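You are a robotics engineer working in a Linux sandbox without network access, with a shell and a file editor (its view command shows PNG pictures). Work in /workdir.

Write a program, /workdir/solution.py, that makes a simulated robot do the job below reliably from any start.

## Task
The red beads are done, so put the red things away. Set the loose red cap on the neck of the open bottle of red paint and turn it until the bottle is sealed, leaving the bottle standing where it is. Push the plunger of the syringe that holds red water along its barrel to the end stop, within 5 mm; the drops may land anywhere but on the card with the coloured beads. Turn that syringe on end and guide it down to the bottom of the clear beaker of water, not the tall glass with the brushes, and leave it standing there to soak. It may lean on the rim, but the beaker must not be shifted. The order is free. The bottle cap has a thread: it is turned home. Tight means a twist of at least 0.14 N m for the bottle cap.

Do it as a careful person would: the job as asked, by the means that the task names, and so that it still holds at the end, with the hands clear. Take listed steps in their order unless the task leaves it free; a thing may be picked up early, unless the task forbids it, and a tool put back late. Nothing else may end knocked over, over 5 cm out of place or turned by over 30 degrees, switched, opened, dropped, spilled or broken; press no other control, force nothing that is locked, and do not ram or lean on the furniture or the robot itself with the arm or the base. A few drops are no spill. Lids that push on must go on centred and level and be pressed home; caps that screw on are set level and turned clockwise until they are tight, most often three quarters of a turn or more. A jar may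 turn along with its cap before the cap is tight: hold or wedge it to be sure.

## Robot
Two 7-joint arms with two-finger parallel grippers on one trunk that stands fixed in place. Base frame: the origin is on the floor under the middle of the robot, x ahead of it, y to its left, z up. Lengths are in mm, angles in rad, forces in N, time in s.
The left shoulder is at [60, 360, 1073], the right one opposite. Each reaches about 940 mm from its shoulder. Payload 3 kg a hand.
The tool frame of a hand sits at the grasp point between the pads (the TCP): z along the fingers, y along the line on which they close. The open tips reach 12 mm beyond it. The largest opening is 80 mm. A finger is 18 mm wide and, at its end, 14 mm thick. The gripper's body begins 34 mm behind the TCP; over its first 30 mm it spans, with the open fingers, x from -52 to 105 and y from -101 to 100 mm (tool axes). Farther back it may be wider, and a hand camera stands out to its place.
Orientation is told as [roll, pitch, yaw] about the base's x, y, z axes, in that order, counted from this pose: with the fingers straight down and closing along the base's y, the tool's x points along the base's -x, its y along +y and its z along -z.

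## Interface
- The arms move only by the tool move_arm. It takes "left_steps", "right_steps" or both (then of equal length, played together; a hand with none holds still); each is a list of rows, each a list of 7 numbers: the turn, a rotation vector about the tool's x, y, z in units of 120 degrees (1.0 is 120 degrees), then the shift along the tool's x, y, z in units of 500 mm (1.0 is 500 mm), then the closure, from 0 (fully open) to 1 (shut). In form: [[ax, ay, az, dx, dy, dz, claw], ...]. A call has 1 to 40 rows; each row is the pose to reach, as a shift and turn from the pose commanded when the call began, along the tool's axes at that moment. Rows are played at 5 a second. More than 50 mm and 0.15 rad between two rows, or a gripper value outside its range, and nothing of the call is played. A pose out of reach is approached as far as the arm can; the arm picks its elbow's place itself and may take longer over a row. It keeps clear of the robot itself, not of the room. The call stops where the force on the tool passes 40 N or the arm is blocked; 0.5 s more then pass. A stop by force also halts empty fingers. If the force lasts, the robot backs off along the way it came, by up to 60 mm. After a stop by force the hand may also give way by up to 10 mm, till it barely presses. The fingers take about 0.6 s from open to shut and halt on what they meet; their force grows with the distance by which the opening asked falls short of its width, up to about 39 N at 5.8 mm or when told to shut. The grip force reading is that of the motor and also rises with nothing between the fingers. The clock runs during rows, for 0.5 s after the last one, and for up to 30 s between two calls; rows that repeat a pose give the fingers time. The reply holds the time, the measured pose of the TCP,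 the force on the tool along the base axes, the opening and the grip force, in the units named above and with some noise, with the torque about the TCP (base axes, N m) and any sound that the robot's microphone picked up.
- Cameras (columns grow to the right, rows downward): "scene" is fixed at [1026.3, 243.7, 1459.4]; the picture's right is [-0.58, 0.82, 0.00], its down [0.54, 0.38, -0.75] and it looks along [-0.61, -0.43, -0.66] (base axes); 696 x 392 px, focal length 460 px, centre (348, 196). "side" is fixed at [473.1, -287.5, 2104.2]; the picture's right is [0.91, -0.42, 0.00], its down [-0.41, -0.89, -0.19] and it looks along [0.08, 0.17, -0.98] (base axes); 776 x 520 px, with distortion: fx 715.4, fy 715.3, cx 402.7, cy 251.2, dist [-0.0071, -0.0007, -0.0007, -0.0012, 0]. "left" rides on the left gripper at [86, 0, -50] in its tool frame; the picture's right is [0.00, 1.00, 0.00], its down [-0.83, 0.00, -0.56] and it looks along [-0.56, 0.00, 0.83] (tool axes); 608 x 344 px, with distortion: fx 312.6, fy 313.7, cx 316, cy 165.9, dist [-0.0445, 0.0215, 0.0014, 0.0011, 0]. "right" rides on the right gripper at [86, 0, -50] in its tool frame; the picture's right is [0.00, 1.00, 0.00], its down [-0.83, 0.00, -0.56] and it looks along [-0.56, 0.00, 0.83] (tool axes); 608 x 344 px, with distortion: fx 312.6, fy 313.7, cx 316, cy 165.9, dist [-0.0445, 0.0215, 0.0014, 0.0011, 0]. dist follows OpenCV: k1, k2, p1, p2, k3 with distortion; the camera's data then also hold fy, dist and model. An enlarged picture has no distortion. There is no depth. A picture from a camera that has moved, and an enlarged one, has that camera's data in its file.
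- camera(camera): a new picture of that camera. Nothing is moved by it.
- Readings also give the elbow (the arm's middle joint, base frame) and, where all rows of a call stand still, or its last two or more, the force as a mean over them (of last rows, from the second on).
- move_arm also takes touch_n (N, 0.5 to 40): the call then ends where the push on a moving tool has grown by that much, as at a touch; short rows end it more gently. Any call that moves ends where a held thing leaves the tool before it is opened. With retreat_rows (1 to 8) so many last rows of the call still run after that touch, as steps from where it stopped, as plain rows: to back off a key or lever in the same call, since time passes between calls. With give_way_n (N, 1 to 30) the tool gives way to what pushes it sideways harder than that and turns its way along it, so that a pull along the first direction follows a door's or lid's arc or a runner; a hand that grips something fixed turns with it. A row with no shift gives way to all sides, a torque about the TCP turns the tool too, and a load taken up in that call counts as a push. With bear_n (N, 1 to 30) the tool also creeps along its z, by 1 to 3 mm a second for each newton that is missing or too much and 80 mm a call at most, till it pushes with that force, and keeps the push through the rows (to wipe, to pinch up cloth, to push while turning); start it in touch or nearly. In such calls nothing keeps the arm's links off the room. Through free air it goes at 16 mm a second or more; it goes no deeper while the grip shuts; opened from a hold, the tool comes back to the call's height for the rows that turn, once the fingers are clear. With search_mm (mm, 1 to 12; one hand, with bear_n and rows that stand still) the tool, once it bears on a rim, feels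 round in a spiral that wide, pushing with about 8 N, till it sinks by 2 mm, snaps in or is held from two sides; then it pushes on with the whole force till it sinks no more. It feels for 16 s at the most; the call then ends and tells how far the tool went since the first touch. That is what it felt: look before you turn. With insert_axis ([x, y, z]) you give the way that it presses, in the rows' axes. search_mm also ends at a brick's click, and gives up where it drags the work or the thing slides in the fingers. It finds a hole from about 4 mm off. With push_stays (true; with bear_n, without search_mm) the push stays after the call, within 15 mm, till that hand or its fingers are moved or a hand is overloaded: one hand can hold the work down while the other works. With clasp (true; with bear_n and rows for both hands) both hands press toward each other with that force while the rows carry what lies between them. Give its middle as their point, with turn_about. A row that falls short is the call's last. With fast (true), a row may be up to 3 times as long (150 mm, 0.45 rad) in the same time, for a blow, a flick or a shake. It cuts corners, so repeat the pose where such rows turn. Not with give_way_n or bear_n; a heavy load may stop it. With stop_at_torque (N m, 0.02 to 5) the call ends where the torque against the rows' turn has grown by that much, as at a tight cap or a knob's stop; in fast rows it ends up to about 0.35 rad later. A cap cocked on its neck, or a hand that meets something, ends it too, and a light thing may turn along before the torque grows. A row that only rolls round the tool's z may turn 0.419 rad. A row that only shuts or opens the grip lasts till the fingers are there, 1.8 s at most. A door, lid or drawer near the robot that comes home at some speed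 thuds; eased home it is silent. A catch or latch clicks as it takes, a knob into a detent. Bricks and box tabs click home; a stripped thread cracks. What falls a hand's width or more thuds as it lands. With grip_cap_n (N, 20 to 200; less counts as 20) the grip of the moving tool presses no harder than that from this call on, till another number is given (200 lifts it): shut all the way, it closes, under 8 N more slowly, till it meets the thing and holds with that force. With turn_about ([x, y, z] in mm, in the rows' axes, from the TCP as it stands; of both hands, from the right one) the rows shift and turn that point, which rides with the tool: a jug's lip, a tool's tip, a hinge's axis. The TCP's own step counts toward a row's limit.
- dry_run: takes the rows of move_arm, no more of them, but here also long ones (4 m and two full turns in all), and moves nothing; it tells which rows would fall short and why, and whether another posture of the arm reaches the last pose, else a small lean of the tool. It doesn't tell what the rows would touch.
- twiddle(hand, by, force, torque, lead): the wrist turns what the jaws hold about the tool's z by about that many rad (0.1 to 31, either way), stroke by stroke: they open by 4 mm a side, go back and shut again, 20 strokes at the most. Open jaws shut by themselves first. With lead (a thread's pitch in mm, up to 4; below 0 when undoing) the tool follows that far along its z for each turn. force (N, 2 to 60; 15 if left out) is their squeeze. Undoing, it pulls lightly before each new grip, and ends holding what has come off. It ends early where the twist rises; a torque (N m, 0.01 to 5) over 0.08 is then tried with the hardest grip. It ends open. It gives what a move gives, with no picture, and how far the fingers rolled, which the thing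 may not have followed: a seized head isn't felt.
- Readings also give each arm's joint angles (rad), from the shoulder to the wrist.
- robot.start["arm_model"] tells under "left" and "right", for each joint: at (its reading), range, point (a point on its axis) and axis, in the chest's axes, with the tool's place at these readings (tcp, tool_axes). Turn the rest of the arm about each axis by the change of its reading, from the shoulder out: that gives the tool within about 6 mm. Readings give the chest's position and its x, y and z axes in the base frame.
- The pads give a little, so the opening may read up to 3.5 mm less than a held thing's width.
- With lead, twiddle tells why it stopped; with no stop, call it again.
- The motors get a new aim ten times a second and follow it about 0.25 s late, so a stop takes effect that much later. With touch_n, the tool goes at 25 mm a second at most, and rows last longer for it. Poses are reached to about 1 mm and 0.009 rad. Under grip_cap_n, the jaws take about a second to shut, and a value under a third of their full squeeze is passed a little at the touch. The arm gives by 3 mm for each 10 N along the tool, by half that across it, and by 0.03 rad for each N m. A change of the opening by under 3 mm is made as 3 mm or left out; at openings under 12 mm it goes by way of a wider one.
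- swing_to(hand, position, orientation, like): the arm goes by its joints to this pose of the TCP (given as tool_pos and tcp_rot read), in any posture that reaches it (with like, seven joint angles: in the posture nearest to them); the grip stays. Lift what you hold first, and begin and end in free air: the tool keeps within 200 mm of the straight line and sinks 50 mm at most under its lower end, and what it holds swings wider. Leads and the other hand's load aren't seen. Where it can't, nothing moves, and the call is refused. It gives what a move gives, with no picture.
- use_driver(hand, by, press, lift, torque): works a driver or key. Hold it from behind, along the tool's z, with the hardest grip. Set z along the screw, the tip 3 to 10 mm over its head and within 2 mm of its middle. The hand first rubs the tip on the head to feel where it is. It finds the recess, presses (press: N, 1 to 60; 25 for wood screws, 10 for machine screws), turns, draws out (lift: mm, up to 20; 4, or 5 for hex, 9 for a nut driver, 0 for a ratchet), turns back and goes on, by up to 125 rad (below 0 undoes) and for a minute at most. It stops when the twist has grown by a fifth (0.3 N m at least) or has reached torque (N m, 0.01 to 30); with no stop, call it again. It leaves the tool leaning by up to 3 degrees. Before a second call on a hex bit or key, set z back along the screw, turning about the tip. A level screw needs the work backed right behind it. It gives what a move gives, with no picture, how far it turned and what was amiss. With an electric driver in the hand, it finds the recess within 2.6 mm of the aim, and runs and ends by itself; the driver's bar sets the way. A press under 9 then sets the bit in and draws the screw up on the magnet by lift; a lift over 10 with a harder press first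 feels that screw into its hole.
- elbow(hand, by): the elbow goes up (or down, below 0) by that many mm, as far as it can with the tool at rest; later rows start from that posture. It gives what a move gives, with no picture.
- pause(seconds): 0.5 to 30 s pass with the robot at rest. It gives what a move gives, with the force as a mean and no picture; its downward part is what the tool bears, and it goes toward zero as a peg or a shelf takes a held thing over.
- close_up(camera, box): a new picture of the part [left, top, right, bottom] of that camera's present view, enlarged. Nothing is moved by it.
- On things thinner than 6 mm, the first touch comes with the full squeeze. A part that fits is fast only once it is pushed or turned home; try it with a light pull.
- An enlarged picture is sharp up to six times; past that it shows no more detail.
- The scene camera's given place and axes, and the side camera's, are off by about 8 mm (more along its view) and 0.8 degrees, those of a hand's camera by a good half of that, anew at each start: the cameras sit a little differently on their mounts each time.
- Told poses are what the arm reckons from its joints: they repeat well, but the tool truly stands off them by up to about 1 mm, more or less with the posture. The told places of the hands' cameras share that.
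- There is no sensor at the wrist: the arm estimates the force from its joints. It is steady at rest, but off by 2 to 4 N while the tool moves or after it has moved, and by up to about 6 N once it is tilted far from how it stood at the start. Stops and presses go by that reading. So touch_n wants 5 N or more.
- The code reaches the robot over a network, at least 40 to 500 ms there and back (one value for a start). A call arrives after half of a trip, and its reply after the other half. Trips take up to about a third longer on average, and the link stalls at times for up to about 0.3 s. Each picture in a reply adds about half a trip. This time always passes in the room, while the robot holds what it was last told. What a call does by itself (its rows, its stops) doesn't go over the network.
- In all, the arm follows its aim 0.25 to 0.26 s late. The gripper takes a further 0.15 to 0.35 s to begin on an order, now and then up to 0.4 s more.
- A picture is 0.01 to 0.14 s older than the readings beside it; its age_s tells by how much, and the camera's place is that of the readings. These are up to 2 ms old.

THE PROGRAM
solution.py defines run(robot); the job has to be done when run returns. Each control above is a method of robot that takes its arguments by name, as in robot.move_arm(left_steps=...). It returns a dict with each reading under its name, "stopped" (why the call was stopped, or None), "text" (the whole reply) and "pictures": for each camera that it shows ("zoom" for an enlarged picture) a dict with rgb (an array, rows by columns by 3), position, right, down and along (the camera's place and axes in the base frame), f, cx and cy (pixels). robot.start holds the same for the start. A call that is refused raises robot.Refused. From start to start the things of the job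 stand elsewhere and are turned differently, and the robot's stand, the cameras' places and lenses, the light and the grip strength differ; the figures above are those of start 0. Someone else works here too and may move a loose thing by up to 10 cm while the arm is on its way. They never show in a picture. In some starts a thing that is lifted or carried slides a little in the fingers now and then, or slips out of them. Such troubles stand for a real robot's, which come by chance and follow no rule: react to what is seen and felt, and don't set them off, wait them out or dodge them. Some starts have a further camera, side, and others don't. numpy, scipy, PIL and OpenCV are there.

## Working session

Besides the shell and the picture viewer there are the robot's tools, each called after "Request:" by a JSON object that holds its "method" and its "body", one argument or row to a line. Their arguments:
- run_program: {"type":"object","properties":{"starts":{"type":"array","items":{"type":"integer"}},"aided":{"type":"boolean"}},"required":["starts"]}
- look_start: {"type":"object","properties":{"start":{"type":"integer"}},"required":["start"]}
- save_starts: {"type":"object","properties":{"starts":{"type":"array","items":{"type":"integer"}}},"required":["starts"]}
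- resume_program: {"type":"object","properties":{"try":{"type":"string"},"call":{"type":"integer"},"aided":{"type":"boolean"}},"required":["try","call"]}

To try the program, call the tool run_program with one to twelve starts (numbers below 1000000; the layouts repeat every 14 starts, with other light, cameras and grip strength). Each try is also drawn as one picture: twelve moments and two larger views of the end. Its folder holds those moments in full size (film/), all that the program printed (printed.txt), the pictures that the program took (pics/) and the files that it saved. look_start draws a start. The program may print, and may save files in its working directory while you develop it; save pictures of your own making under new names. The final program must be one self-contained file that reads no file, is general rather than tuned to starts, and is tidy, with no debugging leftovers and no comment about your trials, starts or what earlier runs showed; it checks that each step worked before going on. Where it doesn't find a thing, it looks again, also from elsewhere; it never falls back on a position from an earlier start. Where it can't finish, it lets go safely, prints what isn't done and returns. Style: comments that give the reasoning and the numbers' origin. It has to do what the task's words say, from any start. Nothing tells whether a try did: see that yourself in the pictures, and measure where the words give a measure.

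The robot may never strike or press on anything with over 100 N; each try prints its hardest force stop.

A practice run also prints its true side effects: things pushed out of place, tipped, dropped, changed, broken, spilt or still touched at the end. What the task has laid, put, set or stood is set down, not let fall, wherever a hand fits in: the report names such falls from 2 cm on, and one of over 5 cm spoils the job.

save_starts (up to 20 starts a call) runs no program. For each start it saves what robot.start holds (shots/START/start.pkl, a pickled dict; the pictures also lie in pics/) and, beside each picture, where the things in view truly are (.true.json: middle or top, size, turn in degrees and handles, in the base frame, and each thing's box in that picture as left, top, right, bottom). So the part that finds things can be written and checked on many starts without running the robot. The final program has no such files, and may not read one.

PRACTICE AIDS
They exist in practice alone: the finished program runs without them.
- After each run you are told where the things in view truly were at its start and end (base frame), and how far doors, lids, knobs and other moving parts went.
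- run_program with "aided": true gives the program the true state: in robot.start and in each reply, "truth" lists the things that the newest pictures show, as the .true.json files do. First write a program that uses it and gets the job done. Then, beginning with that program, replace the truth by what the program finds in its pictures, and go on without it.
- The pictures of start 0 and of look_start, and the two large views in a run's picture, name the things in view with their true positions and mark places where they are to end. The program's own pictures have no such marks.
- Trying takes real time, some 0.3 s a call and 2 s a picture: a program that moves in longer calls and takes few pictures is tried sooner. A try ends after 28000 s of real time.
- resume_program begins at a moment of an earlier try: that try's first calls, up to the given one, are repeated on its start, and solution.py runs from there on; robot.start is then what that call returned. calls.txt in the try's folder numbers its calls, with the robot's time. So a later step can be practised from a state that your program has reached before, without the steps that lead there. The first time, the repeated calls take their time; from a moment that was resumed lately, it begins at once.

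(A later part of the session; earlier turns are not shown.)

```bash
cd /workdir; mkdir -p tools view; cat > tools/summ.py <<'E'
import pickle, json, glob, sys, numpy as np
from PIL import Image
for s in range(20):
    d=pickle.load(open(f'shots/{s}/start.pkl','rb'))
    th={}
    for f in glob.glob(f'shots/{s}/pics/*.true.json'):
        for t in json.load(open(f))['things']: th[t['name']]=t
    print('==',s, d['left_tool_pos'], d['left_tcp_rot'], d['right_tool_pos'], d['right_tcp_rot'], d['chest position'], {k:(v['rgb'].shape[:2],v['f']) for k,v in d['pictures'].items()})
    for n,t in sorted(th.items()):
        print('   ',n,{k:v for k,v in t.items() if k not in('name','box')})
E
python3 tools/summ.py
cat > tools/mont.py <<'E'
import pickle, sys, numpy as np
from PIL import Image, ImageDraw
def mont(ims, cols, out, w=None):
    W=max(i.shape[1] for i in ims); H=max(i.shape[0] for i in ims)
    rows=(len(ims)+cols-1)//cols
    M=np.zeros((rows*H,cols*W,3),np.uint8)
    for k,i in enumerate(ims):
        r,c=divmod(k,cols); M[r*H:r*H+i.shape[0],c*W:c*W+i.shape[1]]=i
    im=Image.fromarray(M)
    if w: im=im.resize((w,int(w*M.shape[0]/M.shape[1])),Image.LANCZOS)
    im.save(out)
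if __name__=='__main__':
    for cam in ['scene','side','left','right']:
        for a,b in [(0,6),(6,14)]:
            ims=[pickle.load(open(f'shots/{s}/start.pkl','rb'))['pictures'][cam]['rgb'] for s in range(a,b)]
            mont(ims,3,f'view/m_{cam}_{a}.png')
E
python3 tools/mont.py
```

```text
== 0 [333.4, 38.4, 1167.5] [0.0, 0.0, 0.0] [477.3, -340.9, 1132.9] [-0.002, -0.002, 0.0] [0.1, 0.1, 1073.1] {'scene': ((392, 696), 460.4), 'right': ((344, 608), 312.6), 'left': ((344, 608), 312.6), 'side': ((520, 776), 715.4)}
    blue-hub syringe {'centre': [750.0, -106.0, 765.0], 'size': [24.0, 13.0, 112.0], 'yaw': 0.0, 'tilt': 91, 'foot_top_z': [758.0, 773.0]}
    blue-hub syringe plunger {'centre': [750.0, -44.0, 767.0], 'handles': [[750.0, -8.0, 767.0]], 'moves': 'slides', 'axis': [0.0, 1.0, 0.02], 'now': 30.6, 'shut_open': [0.0, 53.0]}
    bottle cap {'centre': [670.0, -200.0, 768.0], 'size': [28.0, 28.0, 16.0], 'yaw': -90.0, 'tilt': 0, 'foot_top_z': [760.0, 776.0]}
    bottle of red watercolour {'centre': [626.0, -417.0, 815.0], 'size': [42.0, 42.0, 110.0], 'yaw': 133.0, 'tilt': 0, 'foot_top_z': [760.0, 870.0]}
    lab beaker {'centre': [688.0, 85.0, 807.0], 'size': [75.0, 71.0, 95.0], 'yaw': 160.0, 'tilt': 0, 'foot_top_z': [760.0, 855.0]}
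== 1 [546.7, 115.7, 1071.1] [0.0, 0.0, -0.002] [541.5, -359.9, 1108.3] [0.0, 0.0, 0.0] [-0.1, -0.2, 1073.1] {'scene': ((392, 696), 418.6), 'right': ((344, 608), 312.6), 'left': ((344, 608), 312.6), 'side': ((520, 776), 715.4)}
    blue-hub syringe {'centre': [700.0, -156.0, 765.0], 'size': [24.0, 13.0, 112.0], 'yaw': 0.0, 'tilt': 91, 'foot_top_z': [758.0, 773.0]}
    blue-hub syringe plunger {'centre': [700.0, -94.0, 767.0], 'handles': [[700.0, -58.0, 767.0]], 'moves': 'slides', 'axis': [0.0, 1.0, 0.02], 'now': 30.6, 'shut_open': [0.0, 53.0]}
    bottle cap {'centre': [620.0, -250.0, 768.0], 'size': [28.0, 28.0, 16.0], 'yaw': -90.0, 'tilt': 0, 'foot_top_z': [760.0, 776.0]}
    bottle of red watercolour {'centre': [556.0, -128.0, 815.0], 'size': [42.0, 42.0, 110.0], 'yaw': -175.0, 'tilt': 0, 'foot_top_z': [760.0, 870.0]}
    green-hub syringe {'centre': [819.0, -344.0, 765.0], 'size': [24.0, 13.0, 112.0], 'yaw': 176.0, 'tilt': 91, 'foot_top_z': [758.0, 773.0]}
    green-hub syringe plunger {'centre': [817.0, -376.0, 766.0], 'handles': [[814.0, -411.0, 767.0]], 'moves': 'slides', 'axis': [-0.07, -1.0, 0.02], 'now': -0.0, 'shut_open': [0.0, 53.0]}
    lab beaker {'centre': [615.0, 105.0, 807.0], 'size': [75.0, 71.0, 95.0], 'yaw': 70.0, 'tilt': 0, 'foot_top_z': [760.0, 855.0]}
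== 2 [610.7, 129.0, 1125.1] [0.0, 0.0, 0.0] [468.6, -243.1, 1072.9] [0.0, 0.0, 0.002] [-0.2, 0.0, 1073.0] {'scene': ((392, 696), 538.5), 'right': ((344, 608), 312.6), 'left': ((344, 608), 312.6), 'side': ((520, 776), 598.9)}
    blue-hub syringe {'centre': [700.0, -156.0, 765.0], 'size': [24.0, 13.0, 112.0], 'yaw': 0.0, 'tilt': 91, 'foot_top_z': [758.0, 773.0]}
    blue-hub syringe plunger {'centre': [700.0, -94.0, 767.0], 'handles': [[700.0, -58.0, 767.0]], 'moves': 'slides', 'axis': [0.0, 1.0, 0.02], 'now': 30.6, 'shut_open': [0.0, 53.0]}
    bottle cap {'centre': [620.0, -250.0, 768.0], 'size': [28.0, 28.0, 16.0], 'yaw': -90.0, 'tilt': 0, 'foot_top_z': [760.0, 776.0]}
    bottle of red watercolour {'centre': [789.0, -104.0, 815.0], 'size': [42.0, 42.0, 110.0], 'yaw': 125.0, 'tilt': 0, 'foot_top_z': [760.0, 870.0]}
    lab beaker {'centre': [729.0, 98.0, 807.0], 'size': [75.0, 71.0, 95.0], 'yaw': -41.0, 'tilt': 0, 'foot_top_z': [760.0, 855.0]}
== 3 [332.9, 41.7, 1117.8] [0.0, 0.002, -0.002] [459.1, -356.1, 1162.0] [0.0, 0.002, -0.002] [0.1, 0.0, 1073.1] {'scene': ((392, 696), 538.5), 'right': ((344, 608), 312.6), 'left': ((344, 608), 312.6), 'side': ((520, 776), 511.2)}
    blue-hub syringe {'centre': [650.0, -106.0, 765.0], 'size': [24.0, 13.0, 112.0], 'yaw': 0.0, 'tilt': 91, 'foot_top_z': [758.0, 773.0]}
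    blue-hub syringe plunger {'centre': [650.0, -44.0, 767.0], 'handles': [[650.0, -8.0, 767.0]], 'moves': 'slides', 'axis': [0.0, 1.0, 0.02], 'now': 30.6, 'shut_open': [0.0, 53.0]}
    bottle cap {'centre': [570.0, -200.0, 768.0], 'size': [28.0, 28.0, 16.0], 'yaw': -90.0, 'tilt': 0, 'foot_top_z': [760.0, 776.0]}
    bottle of red watercolour {'centre': [550.0, -338.0, 815.0], 'size': [42.0, 42.0, 110.0], 'yaw': -95.0, 'tilt': 0, 'foot_top_z': [760.0, 870.0]}
    lab beaker {'centre': [637.0, 237.0, 807.0], 'size': [75.0, 71.0, 95.0], 'yaw': -156.0, 'tilt': 0, 'foot_top_z': [760.0, 855.0]}
== 4 [588.5, 247.8, 1099.6] [0.0, 0.0, 0.0] [484.8, -197.1, 1074.0] [0.0, 0.002, 0.0] [0.1, 0.1, 1073.0] {'scene': ((392, 696), 382.4), 'right': ((344, 608), 312.6), 'left': ((344, 608), 312.6), 'side': ((520, 776), 635.2)}
    blue-hub syringe {'centre': [750.0, -56.0, 765.0], 'size': [24.0, 13.0, 112.0], 'yaw': 0.0, 'tilt': 91, 'foot_top_z': [758.0, 773.0]}
    blue-hub syringe plunger {'centre': [750.0, 6.0, 767.0], 'handles': [[750.0, 42.0, 767.0]], 'moves': 'slides', 'axis': [0.0, 1.0, 0.02], 'now': 30.6, 'shut_open': [0.0, 53.0]}
    bottle cap {'centre': [670.0, -150.0, 768.0], 'size': [28.0, 28.0, 16.0], 'yaw': -90.0, 'tilt': 0, 'foot_top_z': [760.0, 776.0]}
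    bottle of red watercolour {'centre': [790.0, -318.0, 815.0], 'size': [42.0, 42.0, 110.0], 'yaw': 109.0, 'tilt': 0, 'foot_top_z': [760.0, 870.0]}
    lab beaker {'centre': [772.0, 360.0, 807.0], 'size': [75.0, 71.0, 95.0], 'yaw': -81.0, 'tilt': 0, 'foot_top_z': [760.0, 855.0]}
== 5 [615.6, 114.0, 1089.9] [0.002, 0.0, -0.004] [505.8, -460.6, 1135.3] [0.0, 0.002, 0.0] [0.0, 0.0, 1073.1] {'scene': ((392, 696), 460.5), 'right': ((344, 608), 312.6), 'left': ((344, 608), 312.6), 'side': ((520, 776), 715.4)}
    blue-hub syringe {'centre': [700.0, -106.0, 765.0], 'size': [24.0, 13.0, 112.0], 'yaw': 0.0, 'tilt': 91, 'foot_top_z': [758.0, 773.0]}
    blue-hub syringe plunger {'centre': [700.0, -44.0, 767.0], 'handles': [[700.0, -8.0, 767.0]], 'moves': 'slides', 'axis': [0.0, 1.0, 0.02], 'now': 30.6, 'shut_open': [0.0, 53.0]}
    bottle cap {'centre': [620.0, -200.0, 768.0], 'size': [28.0, 28.0, 16.0], 'yaw': -90.0, 'tilt': 0, 'foot_top_z': [760.0, 776.0]}
    bottle of red watercolour {'centre': [724.0, -438.0, 815.0], 'size': [42.0, 42.0, 110.0], 'yaw': 120.0, 'tilt': 0, 'foot_top_z': [760.0, 870.0]}
    lab beaker {'centre': [563.0, 18.0, 807.0], 'size': [75.0, 71.0, 95.0], 'yaw': 94.0, 'tilt': 0, 'foot_top_z': [760.0, 855.0]}
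== 6 [599.1, 107.0, 1104.0] [0.0, 0.0, 0.0] [590.1, -349.3, 1130.1] [0.0, 0.001, 0.001] [-0.1, 0.1, 1073.0] {'scene': ((392, 696), 431.2), 'right': ((344, 608), 312.6), 'left': ((344, 608), 312.6), 'side': ((520, 776), 679.5)}
    blue-hub syringe {'centre': [750.0, -106.0, 765.0], 'size': [24.0, 13.0, 112.0], 'yaw': 0.0, 'tilt': 91, 'foot_top_z': [758.0, 773.0]}
    blue-hub syringe plunger {'centre': [750.0, -44.0, 767.0], 'handles': [[750.0, -8.0, 767.0]], 'moves': 'slides', 'axis': [0.0, 1.0, 0.02], 'now': 30.6, 'shut_open': [0.0, 53.0]}
    bottle cap {'centre': [670.0, -200.0, 768.0], 'size': [28.0, 28.0, 16.0], 'yaw': -90.0, 'tilt': 0, 'foot_top_z': [760.0, 776.0]}
    bottle of red watercolour {'centre': [785.0, -408.0, 815.0], 'size': [42.0, 42.0, 110.0], 'yaw': -171.0, 'tilt': 0, 'foot_top_z': [760.0, 870.0]}
    lab beaker {'centre': [799.0, 225.0, 807.0], 'size': [75.0, 71.0, 95.0], 'yaw': 148.0, 'tilt': 0, 'foot_top_z': [760.0, 855.0]}
== 7 [650.3, 248.7, 1144.1] [0.0, 0.0, 0.0] [590.9, -261.6, 1140.7] [0.0, 0.0, 0.0] [-0.0, 0.0, 1073.0] {'scene': ((392, 696), 512.1), 'right': ((344, 608), 312.6), 'left': ((344, 608), 312.6), 'side': ((520, 776), 715.4)}
    blue-hub syringe {'centre': [700.0, -56.0, 765.0], 'size': [24.0, 13.0, 112.0], 'yaw': 0.0, 'tilt': 91, 'foot_top_z': [758.0, 773.0]}
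    blue-hub syringe plunger {'centre': [700.0, 6.0, 767.0], 'handles': [[700.0, 42.0, 767.0]], 'moves': 'slides', 'axis': [0.0, 1.0, 0.02], 'now': 30.6, 'shut_open': [0.0, 53.0]}
    bottle cap {'centre': [620.0, -150.0, 768.0], 'size': [28.0, 28.0, 16.0], 'yaw': -90.0, 'tilt': 0, 'foot_top_z': [760.0, 776.0]}
    bottle of red watercolour {'centre': [563.0, -3.0, 815.0], 'size': [42.0, 42.0, 110.0], 'yaw': 153.0, 'tilt': 0, 'foot_top_z': [760.0, 870.0]}
    green-hub syringe {'centre': [819.0, -244.0, 765.0], 'size': [24.0, 13.0, 112.0], 'yaw': 176.0, 'tilt': 91, 'foot_top_z': [758.0, 773.0]}
    green-hub syringe plunger {'centre': [817.0, -276.0, 766.0], 'handles': [[814.0, -311.0, 767.0]], 'moves': 'slides', 'axis': [-0.07, -1.0, 0.02], 'now': -0.0, 'shut_open': [0.0, 53.0]}
    lab beaker {'centre': [645.0, 124.0, 807.0], 'size': [75.0, 71.0, 95.0], 'yaw': 66.0, 'tilt': 0, 'foot_top_z': [760.0, 855.0]}
== 8 [667.5, 104.6, 1083.2] [0.0, 0.0, 0.004] [566.1, -350.4, 1157.2] [0.0, 0.0, 0.0] [-0.0, -0.0, 1072.9] {'scene': ((392, 696), 421.3), 'right': ((344, 608), 312.6), 'left': ((344, 608), 312.6), 'side': ((520, 776), 715.4)}
    blue-hub syringe {'centre': [700.0, -156.0, 765.0], 'size': [24.0, 13.0, 112.0], 'yaw': 0.0, 'tilt': 91, 'foot_top_z': [758.0, 773.0]}
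    blue-hub syringe plunger {'centre': [700.0, -94.0, 767.0], 'handles': [[700.0, -58.0, 767.0]], 'moves': 'slides', 'axis': [0.0, 1.0, 0.02], 'now': 30.6, 'shut_open': [0.0, 53.0]}
    bottle cap {'centre': [620.0, -250.0, 768.0], 'size': [28.0, 28.0, 16.0], 'yaw': -90.0, 'tilt': 0, 'foot_top_z': [760.0, 776.0]}
    bottle of red watercolour {'centre': [701.0, -327.0, 815.0], 'size': [42.0, 42.0, 110.0], 'yaw': -67.0, 'tilt': 0, 'foot_top_z': [760.0, 870.0]}
    innermost cup of the lying stack {'centre': [965.0, 167.0, 790.0], 'size': [61.0, 61.0, 58.0], 'yaw': -148.0, 'tilt': 81, 'foot_top_z': [748.0, 831.0]}
    lab beaker {'centre': [665.0, 218.0, 807.0], 'size': [75.0, 71.0, 95.0], 'yaw': -66.0, 'tilt': 0, 'foot_top_z': [760.0, 855.0]}
    scalloped card {'centre': [942.0, -15.0, 761.0], 'size': [123.0, 122.0, 3.0], 'yaw': -115.0, 'tilt': 0, 'foot_top_z': [760.0, 763.0]}
    stacked paper cup {'centre': [983.0, 140.0, 785.0], 'size': [61.0, 61.0, 58.0], 'yaw': 34.0, 'tilt': 81, 'foot_top_z': [751.0, 820.0]}
== 9 [654.3, 119.9, 1086.9] [0.0, 0.0, 0.0] [485.8, -298.4, 1093.4] [0.0, -0.002, -0.002] [-0.2, -0.1, 1072.9] {'scene': ((392, 696), 501.6), 'right': ((344, 608), 312.6), 'left': ((344, 608), 312.6), 'side': ((520, 776), 513.7)}
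    blue-hub syringe {'centre': [650.0, -156.0, 765.0], 'size': [24.0, 13.0, 112.0], 'yaw': 0.0, 'tilt': 91, 'foot_top_z': [758.0, 773.0]}
    blue-hub syringe plunger {'centre': [650.0, -94.0, 767.0], 'handles': [[650.0, -58.0, 767.0]], 'moves': 'slides', 'axis': [0.0, 1.0, 0.02], 'now': 30.6, 'shut_open': [0.0, 53.0]}
    bottle cap {'centre': [570.0, -250.0, 768.0], 'size': [28.0, 28.0, 16.0], 'yaw': -90.0, 'tilt': 0, 'foot_top_z': [760.0, 776.0]}
    bottle of red watercolour {'centre': [640.0, -289.0, 815.0], 'size': [42.0, 42.0, 110.0], 'yaw': -30.0, 'tilt': 0, 'foot_top_z': [760.0, 870.0]}
    green-hub syringe {'centre': [769.0, -344.0, 765.0], 'size': [24.0, 13.0, 112.0], 'yaw': 176.0, 'tilt': 91, 'foot_top_z': [758.0, 773.0]}
    green-hub syringe plunger {'centre': [767.0, -376.0, 766.0], 'handles': [[764.0, -411.0, 767.0]], 'moves': 'slides', 'axis': [-0.07, -1.0, 0.02], 'now': -0.0, 'shut_open': [0.0, 53.0]}
    innermost cup of the lying stack {'centre': [915.0, 167.0, 790.0], 'size': [61.0, 61.0, 58.0], 'yaw': -148.0, 'tilt': 81, 'foot_top_z': [748.0, 831.0]}
    lab beaker {'centre': [616.0, 133.0, 807.0], 'size': [75.0, 71.0, 95.0], 'yaw': -80.0, 'tilt': 0, 'foot_top_z': [760.0, 855.0]}
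    scalloped card {'centre': [892.0, -15.0, 761.0], 'size': [123.0, 122.0, 3.0], 'yaw': -115.0, 'tilt': 0, 'foot_top_z': [760.0, 763.0]}
    stacked paper cup {'centre': [933.0, 140.0, 785.0], 'size': [61.0, 61.0, 58.0], 'yaw': 34.0, 'tilt': 81, 'foot_top_z': [751.0, 820.0]}
== 10 [506.6, 233.8, 1144.7] [0.0, 0.001, 0.0] [614.6, -262.2, 1115.0] [0.0, 0.0, 0.0] [-0.1, -0.1, 1073.0] {'scene': ((392, 696), 413.1), 'right': ((344, 608), 312.6), 'left': ((344, 608), 312.6), 'side': ((520, 776), 715.4)}
    blue-hub syringe {'centre': [650.0, -106.0, 765.0], 'size': [24.0, 13.0, 112.0], 'yaw': 0.0, 'tilt': 91, 'foot_top_z': [758.0, 773.0]}
    blue-hub syringe plunger {'centre': [650.0, -44.0, 767.0], 'handles': [[650.0, -8.0, 767.0]], 'moves': 'slides', 'axis': [0.0, 1.0, 0.02], 'now': 30.6, 'shut_open': [0.0, 53.0]}
    bottle cap {'centre': [570.0, -200.0, 768.0], 'size': [28.0, 28.0, 16.0], 'yaw': -90.0, 'tilt': 0, 'foot_top_z': [760.0, 776.0]}
    bottle of red watercolour {'centre': [837.0, -151.0, 815.0], 'size': [42.0, 42.0, 110.0], 'yaw': 1.0, 'tilt': 0, 'foot_top_z': [760.0, 870.0]}
    green-hub syringe {'centre': [769.0, -294.0, 765.0], 'size': [24.0, 13.0, 112.0], 'yaw': 176.0, 'tilt': 91, 'foot_top_z': [758.0, 773.0]}
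    green-hub syringe plunger {'centre': [767.0, -326.0, 766.0], 'handles': [[764.0, -361.0, 767.0]], 'moves': 'slides', 'axis': [-0.07, -1.0, 0.02], 'now': -0.0, 'shut_open': [0.0, 53.0]}
    lab beaker {'centre': [600.0, 356.0, 807.0], 'size': [75.0, 71.0, 95.0], 'yaw': 94.0, 'tilt': 0, 'foot_top_z': [760.0, 855.0]}
    needle guard {'centre': [772.0, -469.0, 763.0], 'size': [8.0, 8.0, 42.0], 'yaw': -20.0, 'tilt': 91, 'foot_top_z': [757.0, 768.0]}
    yellow-hub syringe {'centre': [805.0, -299.0, 765.0], 'size': [24.0, 13.0, 112.0], 'yaw': -177.0, 'tilt': 91, 'foot_top_z': [758.0, 773.0]}
    yellow-hub syringe plunger {'centre': [808.0, -356.0, 767.0], 'handles': [[810.0, -392.0, 767.0]], 'moves': 'slides', 'axis': [0.05, -1.0, 0.02], 'now': 25.5, 'shut_open': [0.0, 53.0]}
== 11 [620.2, 169.7, 1076.5] [0.0, 0.0, 0.0] [464.7, -383.2, 1134.1] [0.0, 0.001, 0.002] [0.0, -0.1, 1073.0] {'scene': ((392, 696), 486.4), 'right': ((344, 608), 312.6), 'left': ((344, 608), 312.6), 'side': ((520, 776), 715.4)}
    blue-hub syringe {'centre': [700.0, -106.0, 765.0], 'size': [24.0, 13.0, 112.0], 'yaw': 0.0, 'tilt': 91, 'foot_top_z': [758.0, 773.0]}
    blue-hub syringe plunger {'centre': [700.0, -44.0, 767.0], 'handles': [[700.0, -8.0, 767.0]], 'moves': 'slides', 'axis': [0.0, 1.0, 0.02], 'now': 30.6, 'shut_open': [0.0, 53.0]}
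    bottle cap {'centre': [620.0, -200.0, 768.0], 'size': [28.0, 28.0, 16.0], 'yaw': -90.0, 'tilt': 0, 'foot_top_z': [760.0, 776.0]}
    bottle of red watercolour {'centre': [598.0, -390.0, 815.0], 'size': [42.0, 42.0, 110.0], 'yaw': -78.0, 'tilt': 0, 'foot_top_z': [760.0, 870.0]}
    lab beaker {'centre': [582.0, 118.0, 807.0], 'size': [75.0, 71.0, 95.0], 'yaw': -20.0, 'tilt': 0, 'foot_top_z': [760.0, 855.0]}
== 12 [591.9, 6.9, 1148.8] [0.0, 0.0, 0.0] [520.1, -412.6, 1171.4] [0.002, -0.002, 0.0] [-0.1, 0.1, 1073.2] {'scene': ((392, 696), 538.5), 'right': ((344, 608), 312.6), 'left': ((344, 608), 312.6), 'side': ((520, 776), 715.4)}
    blue-hub syringe {'centre': [650.0, -156.0, 765.0], 'size': [24.0, 13.0, 112.0], 'yaw': 0.0, 'tilt': 91, 'foot_top_z': [758.0, 773.0]}
    blue-hub syringe plunger {'centre': [650.0, -94.0, 767.0], 'handles': [[650.0, -58.0, 767.0]], 'moves': 'slides', 'axis': [0.0, 1.0, 0.02], 'now': 30.6, 'shut_open': [0.0, 53.0]}
    bottle cap {'centre': [570.0, -250.0, 768.0], 'size': [28.0, 28.0, 16.0], 'yaw': -90.0, 'tilt': 0, 'foot_top_z': [760.0, 776.0]}
    bottle of red watercolour {'centre': [660.0, -435.0, 815.0], 'size': [42.0, 42.0, 110.0], 'yaw': -143.0, 'tilt': 0, 'foot_top_z': [760.0, 870.0]}
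    lab beaker {'centre': [556.0, 6.0, 807.0], 'size': [75.0, 71.0, 95.0], 'yaw': -141.0, 'tilt': 0, 'foot_top_z': [760.0, 855.0]}
== 13 [600.6, 259.3, 1125.2] [0.0, 0.0, 0.0] [548.0, -230.7, 1147.4] [0.0, -0.002, 0.0] [0.1, 0.2, 1073.1] {'scene': ((392, 696), 495.1), 'right': ((344, 608), 312.6), 'left': ((344, 608), 312.6), 'side': ((520, 776), 715.4)}
    blue-hub syringe {'centre': [650.0, -106.0, 765.0], 'size': [24.0, 13.0, 112.0], 'yaw': 0.0, 'tilt': 91, 'foot_top_z': [758.0, 773.0]}
    blue-hub syringe plunger {'centre': [650.0, -44.0, 767.0], 'handles': [[650.0, -8.0, 767.0]], 'moves': 'slides', 'axis': [0.0, 1.0, 0.02], 'now': 30.6, 'shut_open': [0.0, 53.0]}
    bottle cap {'centre': [570.0, -200.0, 768.0], 'size': [28.0, 28.0, 16.0], 'yaw': -90.0, 'tilt': 0, 'foot_top_z': [760.0, 776.0]}
    bottle of red watercolour {'centre': [744.0, 23.0, 815.0], 'size': [42.0, 42.0, 110.0], 'yaw': 41.0, 'tilt': 0, 'foot_top_z': [760.0, 870.0]}
    green-hub syringe {'centre': [769.0, -294.0, 765.0], 'size': [24.0, 13.0, 112.0], 'yaw': 176.0, 'tilt': 91, 'foot_top_z': [758.0, 773.0]}
    green-hub syringe plunger {'centre': [767.0, -326.0, 766.0], 'handles': [[764.0, -361.0, 767.0]], 'moves': 'slides', 'axis': [-0.07, -1.0, 0.02], 'now': -0.0, 'shut_open': [0.0, 53.0]}
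    lab beaker {'centre': [570.0, 130.0, 807.0], 'size': [75.0, 71.0, 95.0], 'yaw': 26.0, 'tilt': 0, 'foot_top_z': [760.0, 855.0]}
== 14 [408.3, 40.2, 1068.8] [0.0, 0.0, 0.0] [582.9, -336.7, 1172.8] [-0.002, 0.0, 0.0] [0.1, 0.1, 1072.8] {'scene': ((392, 696), 506.2), 'right': ((344, 608), 312.6), 'left': ((344, 608), 312.6), 'side': ((520, 776), 479.5)}
    blue-hub syringe {'centre': [750.0, -106.0, 765.0], 'size': [24.0, 13.0, 112.0], 'yaw': 0.0, 'tilt': 91, 'foot_top_z': [758.0, 773.0]}
    blue-hub syringe plunger {'centre': [750.0, -44.0, 767.0], 'handles': [[750.0, -8.0, 767.0]], 'moves': 'slides', 'axis': [0.0, 1.0, 0.02], 'now': 30.6, 'shut_open': [0.0, 53.0]}
    bottle cap {'centre': [670.0, -200.0, 768.0], 'size': [28.0, 28.0, 16.0], 'yaw': -90.0, 'tilt': 0, 'foot_top_z': [760.0, 776.0]}
    bottle of red watercolour {'centre': [626.0, -417.0, 815.0], 'size': [42.0, 42.0, 110.0], 'yaw': 133.0, 'tilt': 0, 'foot_top_z': [760.0, 870.0]}
    lab beaker {'centre': [688.0, 85.0, 807.0], 'size': [75.0, 71.0, 95.0], 'yaw': 160.0, 'tilt': 0, 'foot_top_z': [760.0, 855.0]}
== 15 [646.8, 141.3, 1158.4] [0.0, 0.0, 0.0] [445.8, -256.5, 1152.3] [0.0, 0.0, -0.002] [-0.1, -0.0, 1073.2] {'scene': ((392, 696), 491.3), 'right': ((344, 608), 312.6), 'left': ((344, 608), 312.6), 'side': ((520, 776), 681.6)}
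    blue-hub syringe {'centre': [700.0, -156.0, 765.0], 'size': [24.0, 13.0, 112.0], 'yaw': 0.0, 'tilt': 91, 'foot_top_z': [758.0, 773.0]}
    blue-hub syringe plunger {'centre': [700.0, -94.0, 767.0], 'handles': [[700.0, -58.0, 767.0]], 'moves': 'slides', 'axis': [0.0, 1.0, 0.02], 'now': 30.6, 'shut_open': [0.0, 53.0]}
    bottle cap {'centre': [620.0, -250.0, 768.0], 'size': [28.0, 28.0, 16.0], 'yaw': -90.0, 'tilt': 0, 'foot_top_z': [760.0, 776.0]}
    bottle of red watercolour {'centre': [556.0, -128.0, 815.0], 'size': [42.0, 42.0, 110.0], 'yaw': -175.0, 'tilt': 0, 'foot_top_z': [760.0, 870.0]}
    lab beaker {'centre': [615.0, 105.0, 807.0], 'size': [75.0, 71.0, 95.0], 'yaw': 70.0, 'tilt': 0, 'foot_top_z': [760.0, 855.0]}
== 16 [541.7, 158.0, 1133.1] [0.0, 0.0, 0.0] [557.6, -286.7, 1119.9] [0.0, 0.0, 0.0] [0.0, -0.1, 1073.1] {'scene': ((392, 696), 492.0), 'right': ((344, 608), 312.6), 'left': ((344, 608), 312.6), 'side': ((520, 776), 715.4)}
    blue-hub syringe {'centre': [700.0, -156.0, 765.0], 'size': [24.0, 13.0, 112.0], 'yaw': 0.0, 'tilt': 91, 'foot_top_z': [758.0, 773.0]}
    blue-hub syringe plunger {'centre': [700.0, -94.0, 767.0], 'handles': [[700.0, -58.0, 767.0]], 'moves': 'slides', 'axis': [0.0, 1.0, 0.02], 'now': 30.6, 'shut_open': [0.0, 53.0]}
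    bottle cap {'centre': [620.0, -250.0, 768.0], 'size': [28.0, 28.0, 16.0], 'yaw': -90.0, 'tilt': 0, 'foot_top_z': [760.0, 776.0]}
    bottle of red watercolour {'centre': [789.0, -104.0, 815.0], 'size': [42.0, 42.0, 110.0], 'yaw': 125.0, 'tilt': 0, 'foot_top_z': [760.0, 870.0]}
    green-hub syringe {'centre': [819.0, -344.0, 765.0], 'size': [24.0, 13.0, 112.0], 'yaw': 176.0, 'tilt': 91, 'foot_top_z': [758.0, 773.0]}
    green-hub syringe plunger {'centre': [817.0, -376.0, 766.0], 'handles': [[814.0, -411.0, 767.0]], 'moves': 'slides', 'axis': [-0.07, -1.0, 0.02], 'now': -0.0, 'shut_open': [0.0, 53.0]}
    lab beaker {'centre': [729.0, 98.0, 807.0], 'size': [75.0, 71.0, 95.0], 'yaw': -41.0, 'tilt': 0, 'foot_top_z': [760.0, 855.0]}
== 17 [612.9, 135.3, 1120.6] [0.0, 0.0, 0.0] [522.9, -324.6, 1078.5] [0.0, 0.0, 0.0] [-0.1, 0.1, 1073.0] {'scene': ((392, 696), 538.5), 'right': ((344, 608), 312.6), 'left': ((344, 608), 312.6), 'side': ((520, 776), 715.4)}
    blue-hub syringe {'centre': [650.0, -106.0, 765.0], 'size': [24.0, 13.0, 112.0], 'yaw': 0.0, 'tilt': 91, 'foot_top_z': [758.0, 773.0]}
    blue-hub syringe plunger {'centre': [650.0, -44.0, 767.0], 'handles': [[650.0, -8.0, 767.0]], 'moves': 'slides', 'axis': [0.0, 1.0, 0.02], 'now': 30.6, 'shut_open': [0.0, 53.0]}
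    bottle cap {'centre': [570.0, -200.0, 768.0], 'size': [28.0, 28.0, 16.0], 'yaw': -90.0, 'tilt': 0, 'foot_top_z': [760.0, 776.0]}
    bottle of red watercolour {'centre': [550.0, -338.0, 815.0], 'size': [42.0, 42.0, 110.0], 'yaw': -95.0, 'tilt': 0, 'foot_top_z': [760.0, 870.0]}
    green-hub syringe {'centre': [769.0, -294.0, 765.0], 'size': [24.0, 13.0, 112.0], 'yaw': 176.0, 'tilt': 91, 'foot_top_z': [758.0, 773.0]}
    green-hub syringe plunger {'centre': [767.0, -326.0, 766.0], 'handles': [[764.0, -361.0, 767.0]], 'moves': 'slides', 'axis': [-0.07, -1.0, 0.02], 'now': -0.0, 'shut_open': [0.0, 53.0]}
    lab beaker {'centre': [637.0, 237.0, 807.0], 'size': [75.0, 71.0, 95.0], 'yaw': -156.0, 'tilt': 0, 'foot_top_z': [760.0, 855.0]}
    needle guard {'centre': [772.0, -469.0, 763.0], 'size': [8.0, 8.0, 42.0], 'yaw': -20.0, 'tilt': 91, 'foot_top_z': [757.0, 768.0]}
    yellow-hub syringe {'centre': [805.0, -299.0, 765.0], 'size': [24.0, 13.0, 112.0], 'yaw': -177.0, 'tilt': 91, 'foot_top_z': [758.0, 773.0]}
    yellow-hub syringe plunger {'centre': [808.0, -356.0, 767.0], 'handles': [[810.0, -392.0, 767.0]], 'moves': 'slides', 'axis': [0.05, -1.0, 0.02], 'now': 25.5, 'shut_open': [0.0, 53.0]}
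== 18 [623.1, 157.3, 1148.1] [0.0, 0.0, -0.002] [537.5, -259.5, 1171.6] [0.0, 0.0, 0.0] [-0.1, 0.0, 1073.1] {'scene': ((392, 696), 377.5), 'right': ((344, 608), 312.6), 'left': ((344, 608), 312.6), 'side': ((520, 776), 495.7)}
    blue-hub syringe {'centre': [750.0, -56.0, 765.0], 'size': [24.0, 13.0, 112.0], 'yaw': 0.0, 'tilt': 91, 'foot_top_z': [758.0, 773.0]}
    blue-hub syringe plunger {'centre': [750.0, 6.0, 767.0], 'handles': [[750.0, 42.0, 767.0]], 'moves': 'slides', 'axis': [0.0, 1.0, 0.02], 'now': 30.6, 'shut_open': [0.0, 53.0]}
    bottle cap {'centre': [670.0, -150.0, 768.0], 'size': [28.0, 28.0, 16.0], 'yaw': -90.0, 'tilt': 0, 'foot_top_z': [760.0, 776.0]}
    bottle of red watercolour {'centre': [790.0, -318.0, 815.0], 'size': [42.0, 42.0, 110.0], 'yaw': 109.0, 'tilt': 0, 'foot_top_z': [760.0, 870.0]}
    lab beaker {'centre': [772.0, 360.0, 807.0], 'size': [75.0, 71.0, 95.0], 'yaw': -81.0, 'tilt': 0, 'foot_top_z': [760.0, 855.0]}
== 19 [522.7, 111.2, 1095.7] [0.0, 0.0, 0.0] [514.0, -416.8, 1156.9] [0.0, -0.002, -0.002] [-0.1, -0.1, 1073.2] {'scene': ((392, 696), 398.7), 'right': ((344, 608), 312.6), 'left': ((344, 608), 312.6), 'side': ((520, 776), 652.4)}
    blue-hub syringe {'centre': [700.0, -106.0, 765.0], 'size': [24.0, 13.0, 112.0], 'yaw': 0.0, 'tilt': 91, 'foot_top_z': [758.0, 773.0]}
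    blue-hub syringe plunger {'centre': [700.0, -44.0, 767.0], 'handles': [[700.0, -8.0, 767.0]], 'moves': 'slides', 'axis': [0.0, 1.0, 0.02], 'now': 30.6, 'shut_open': [0.0, 53.0]}
    bottle of red watercolour {'centre': [724.0, -438.0, 815.0], 'size': [42.0, 42.0, 110.0], 'yaw': 120.0, 'tilt': 0, 'foot_top_z': [760.0, 870.0]}
    lab beaker {'centre': [563.0, 18.0, 807.0], 'size': [75.0, 71.0, 95.0], 'yaw': 94.0, 'tilt': 0, 'foot_top_z': [760.0, 855.0]}
```

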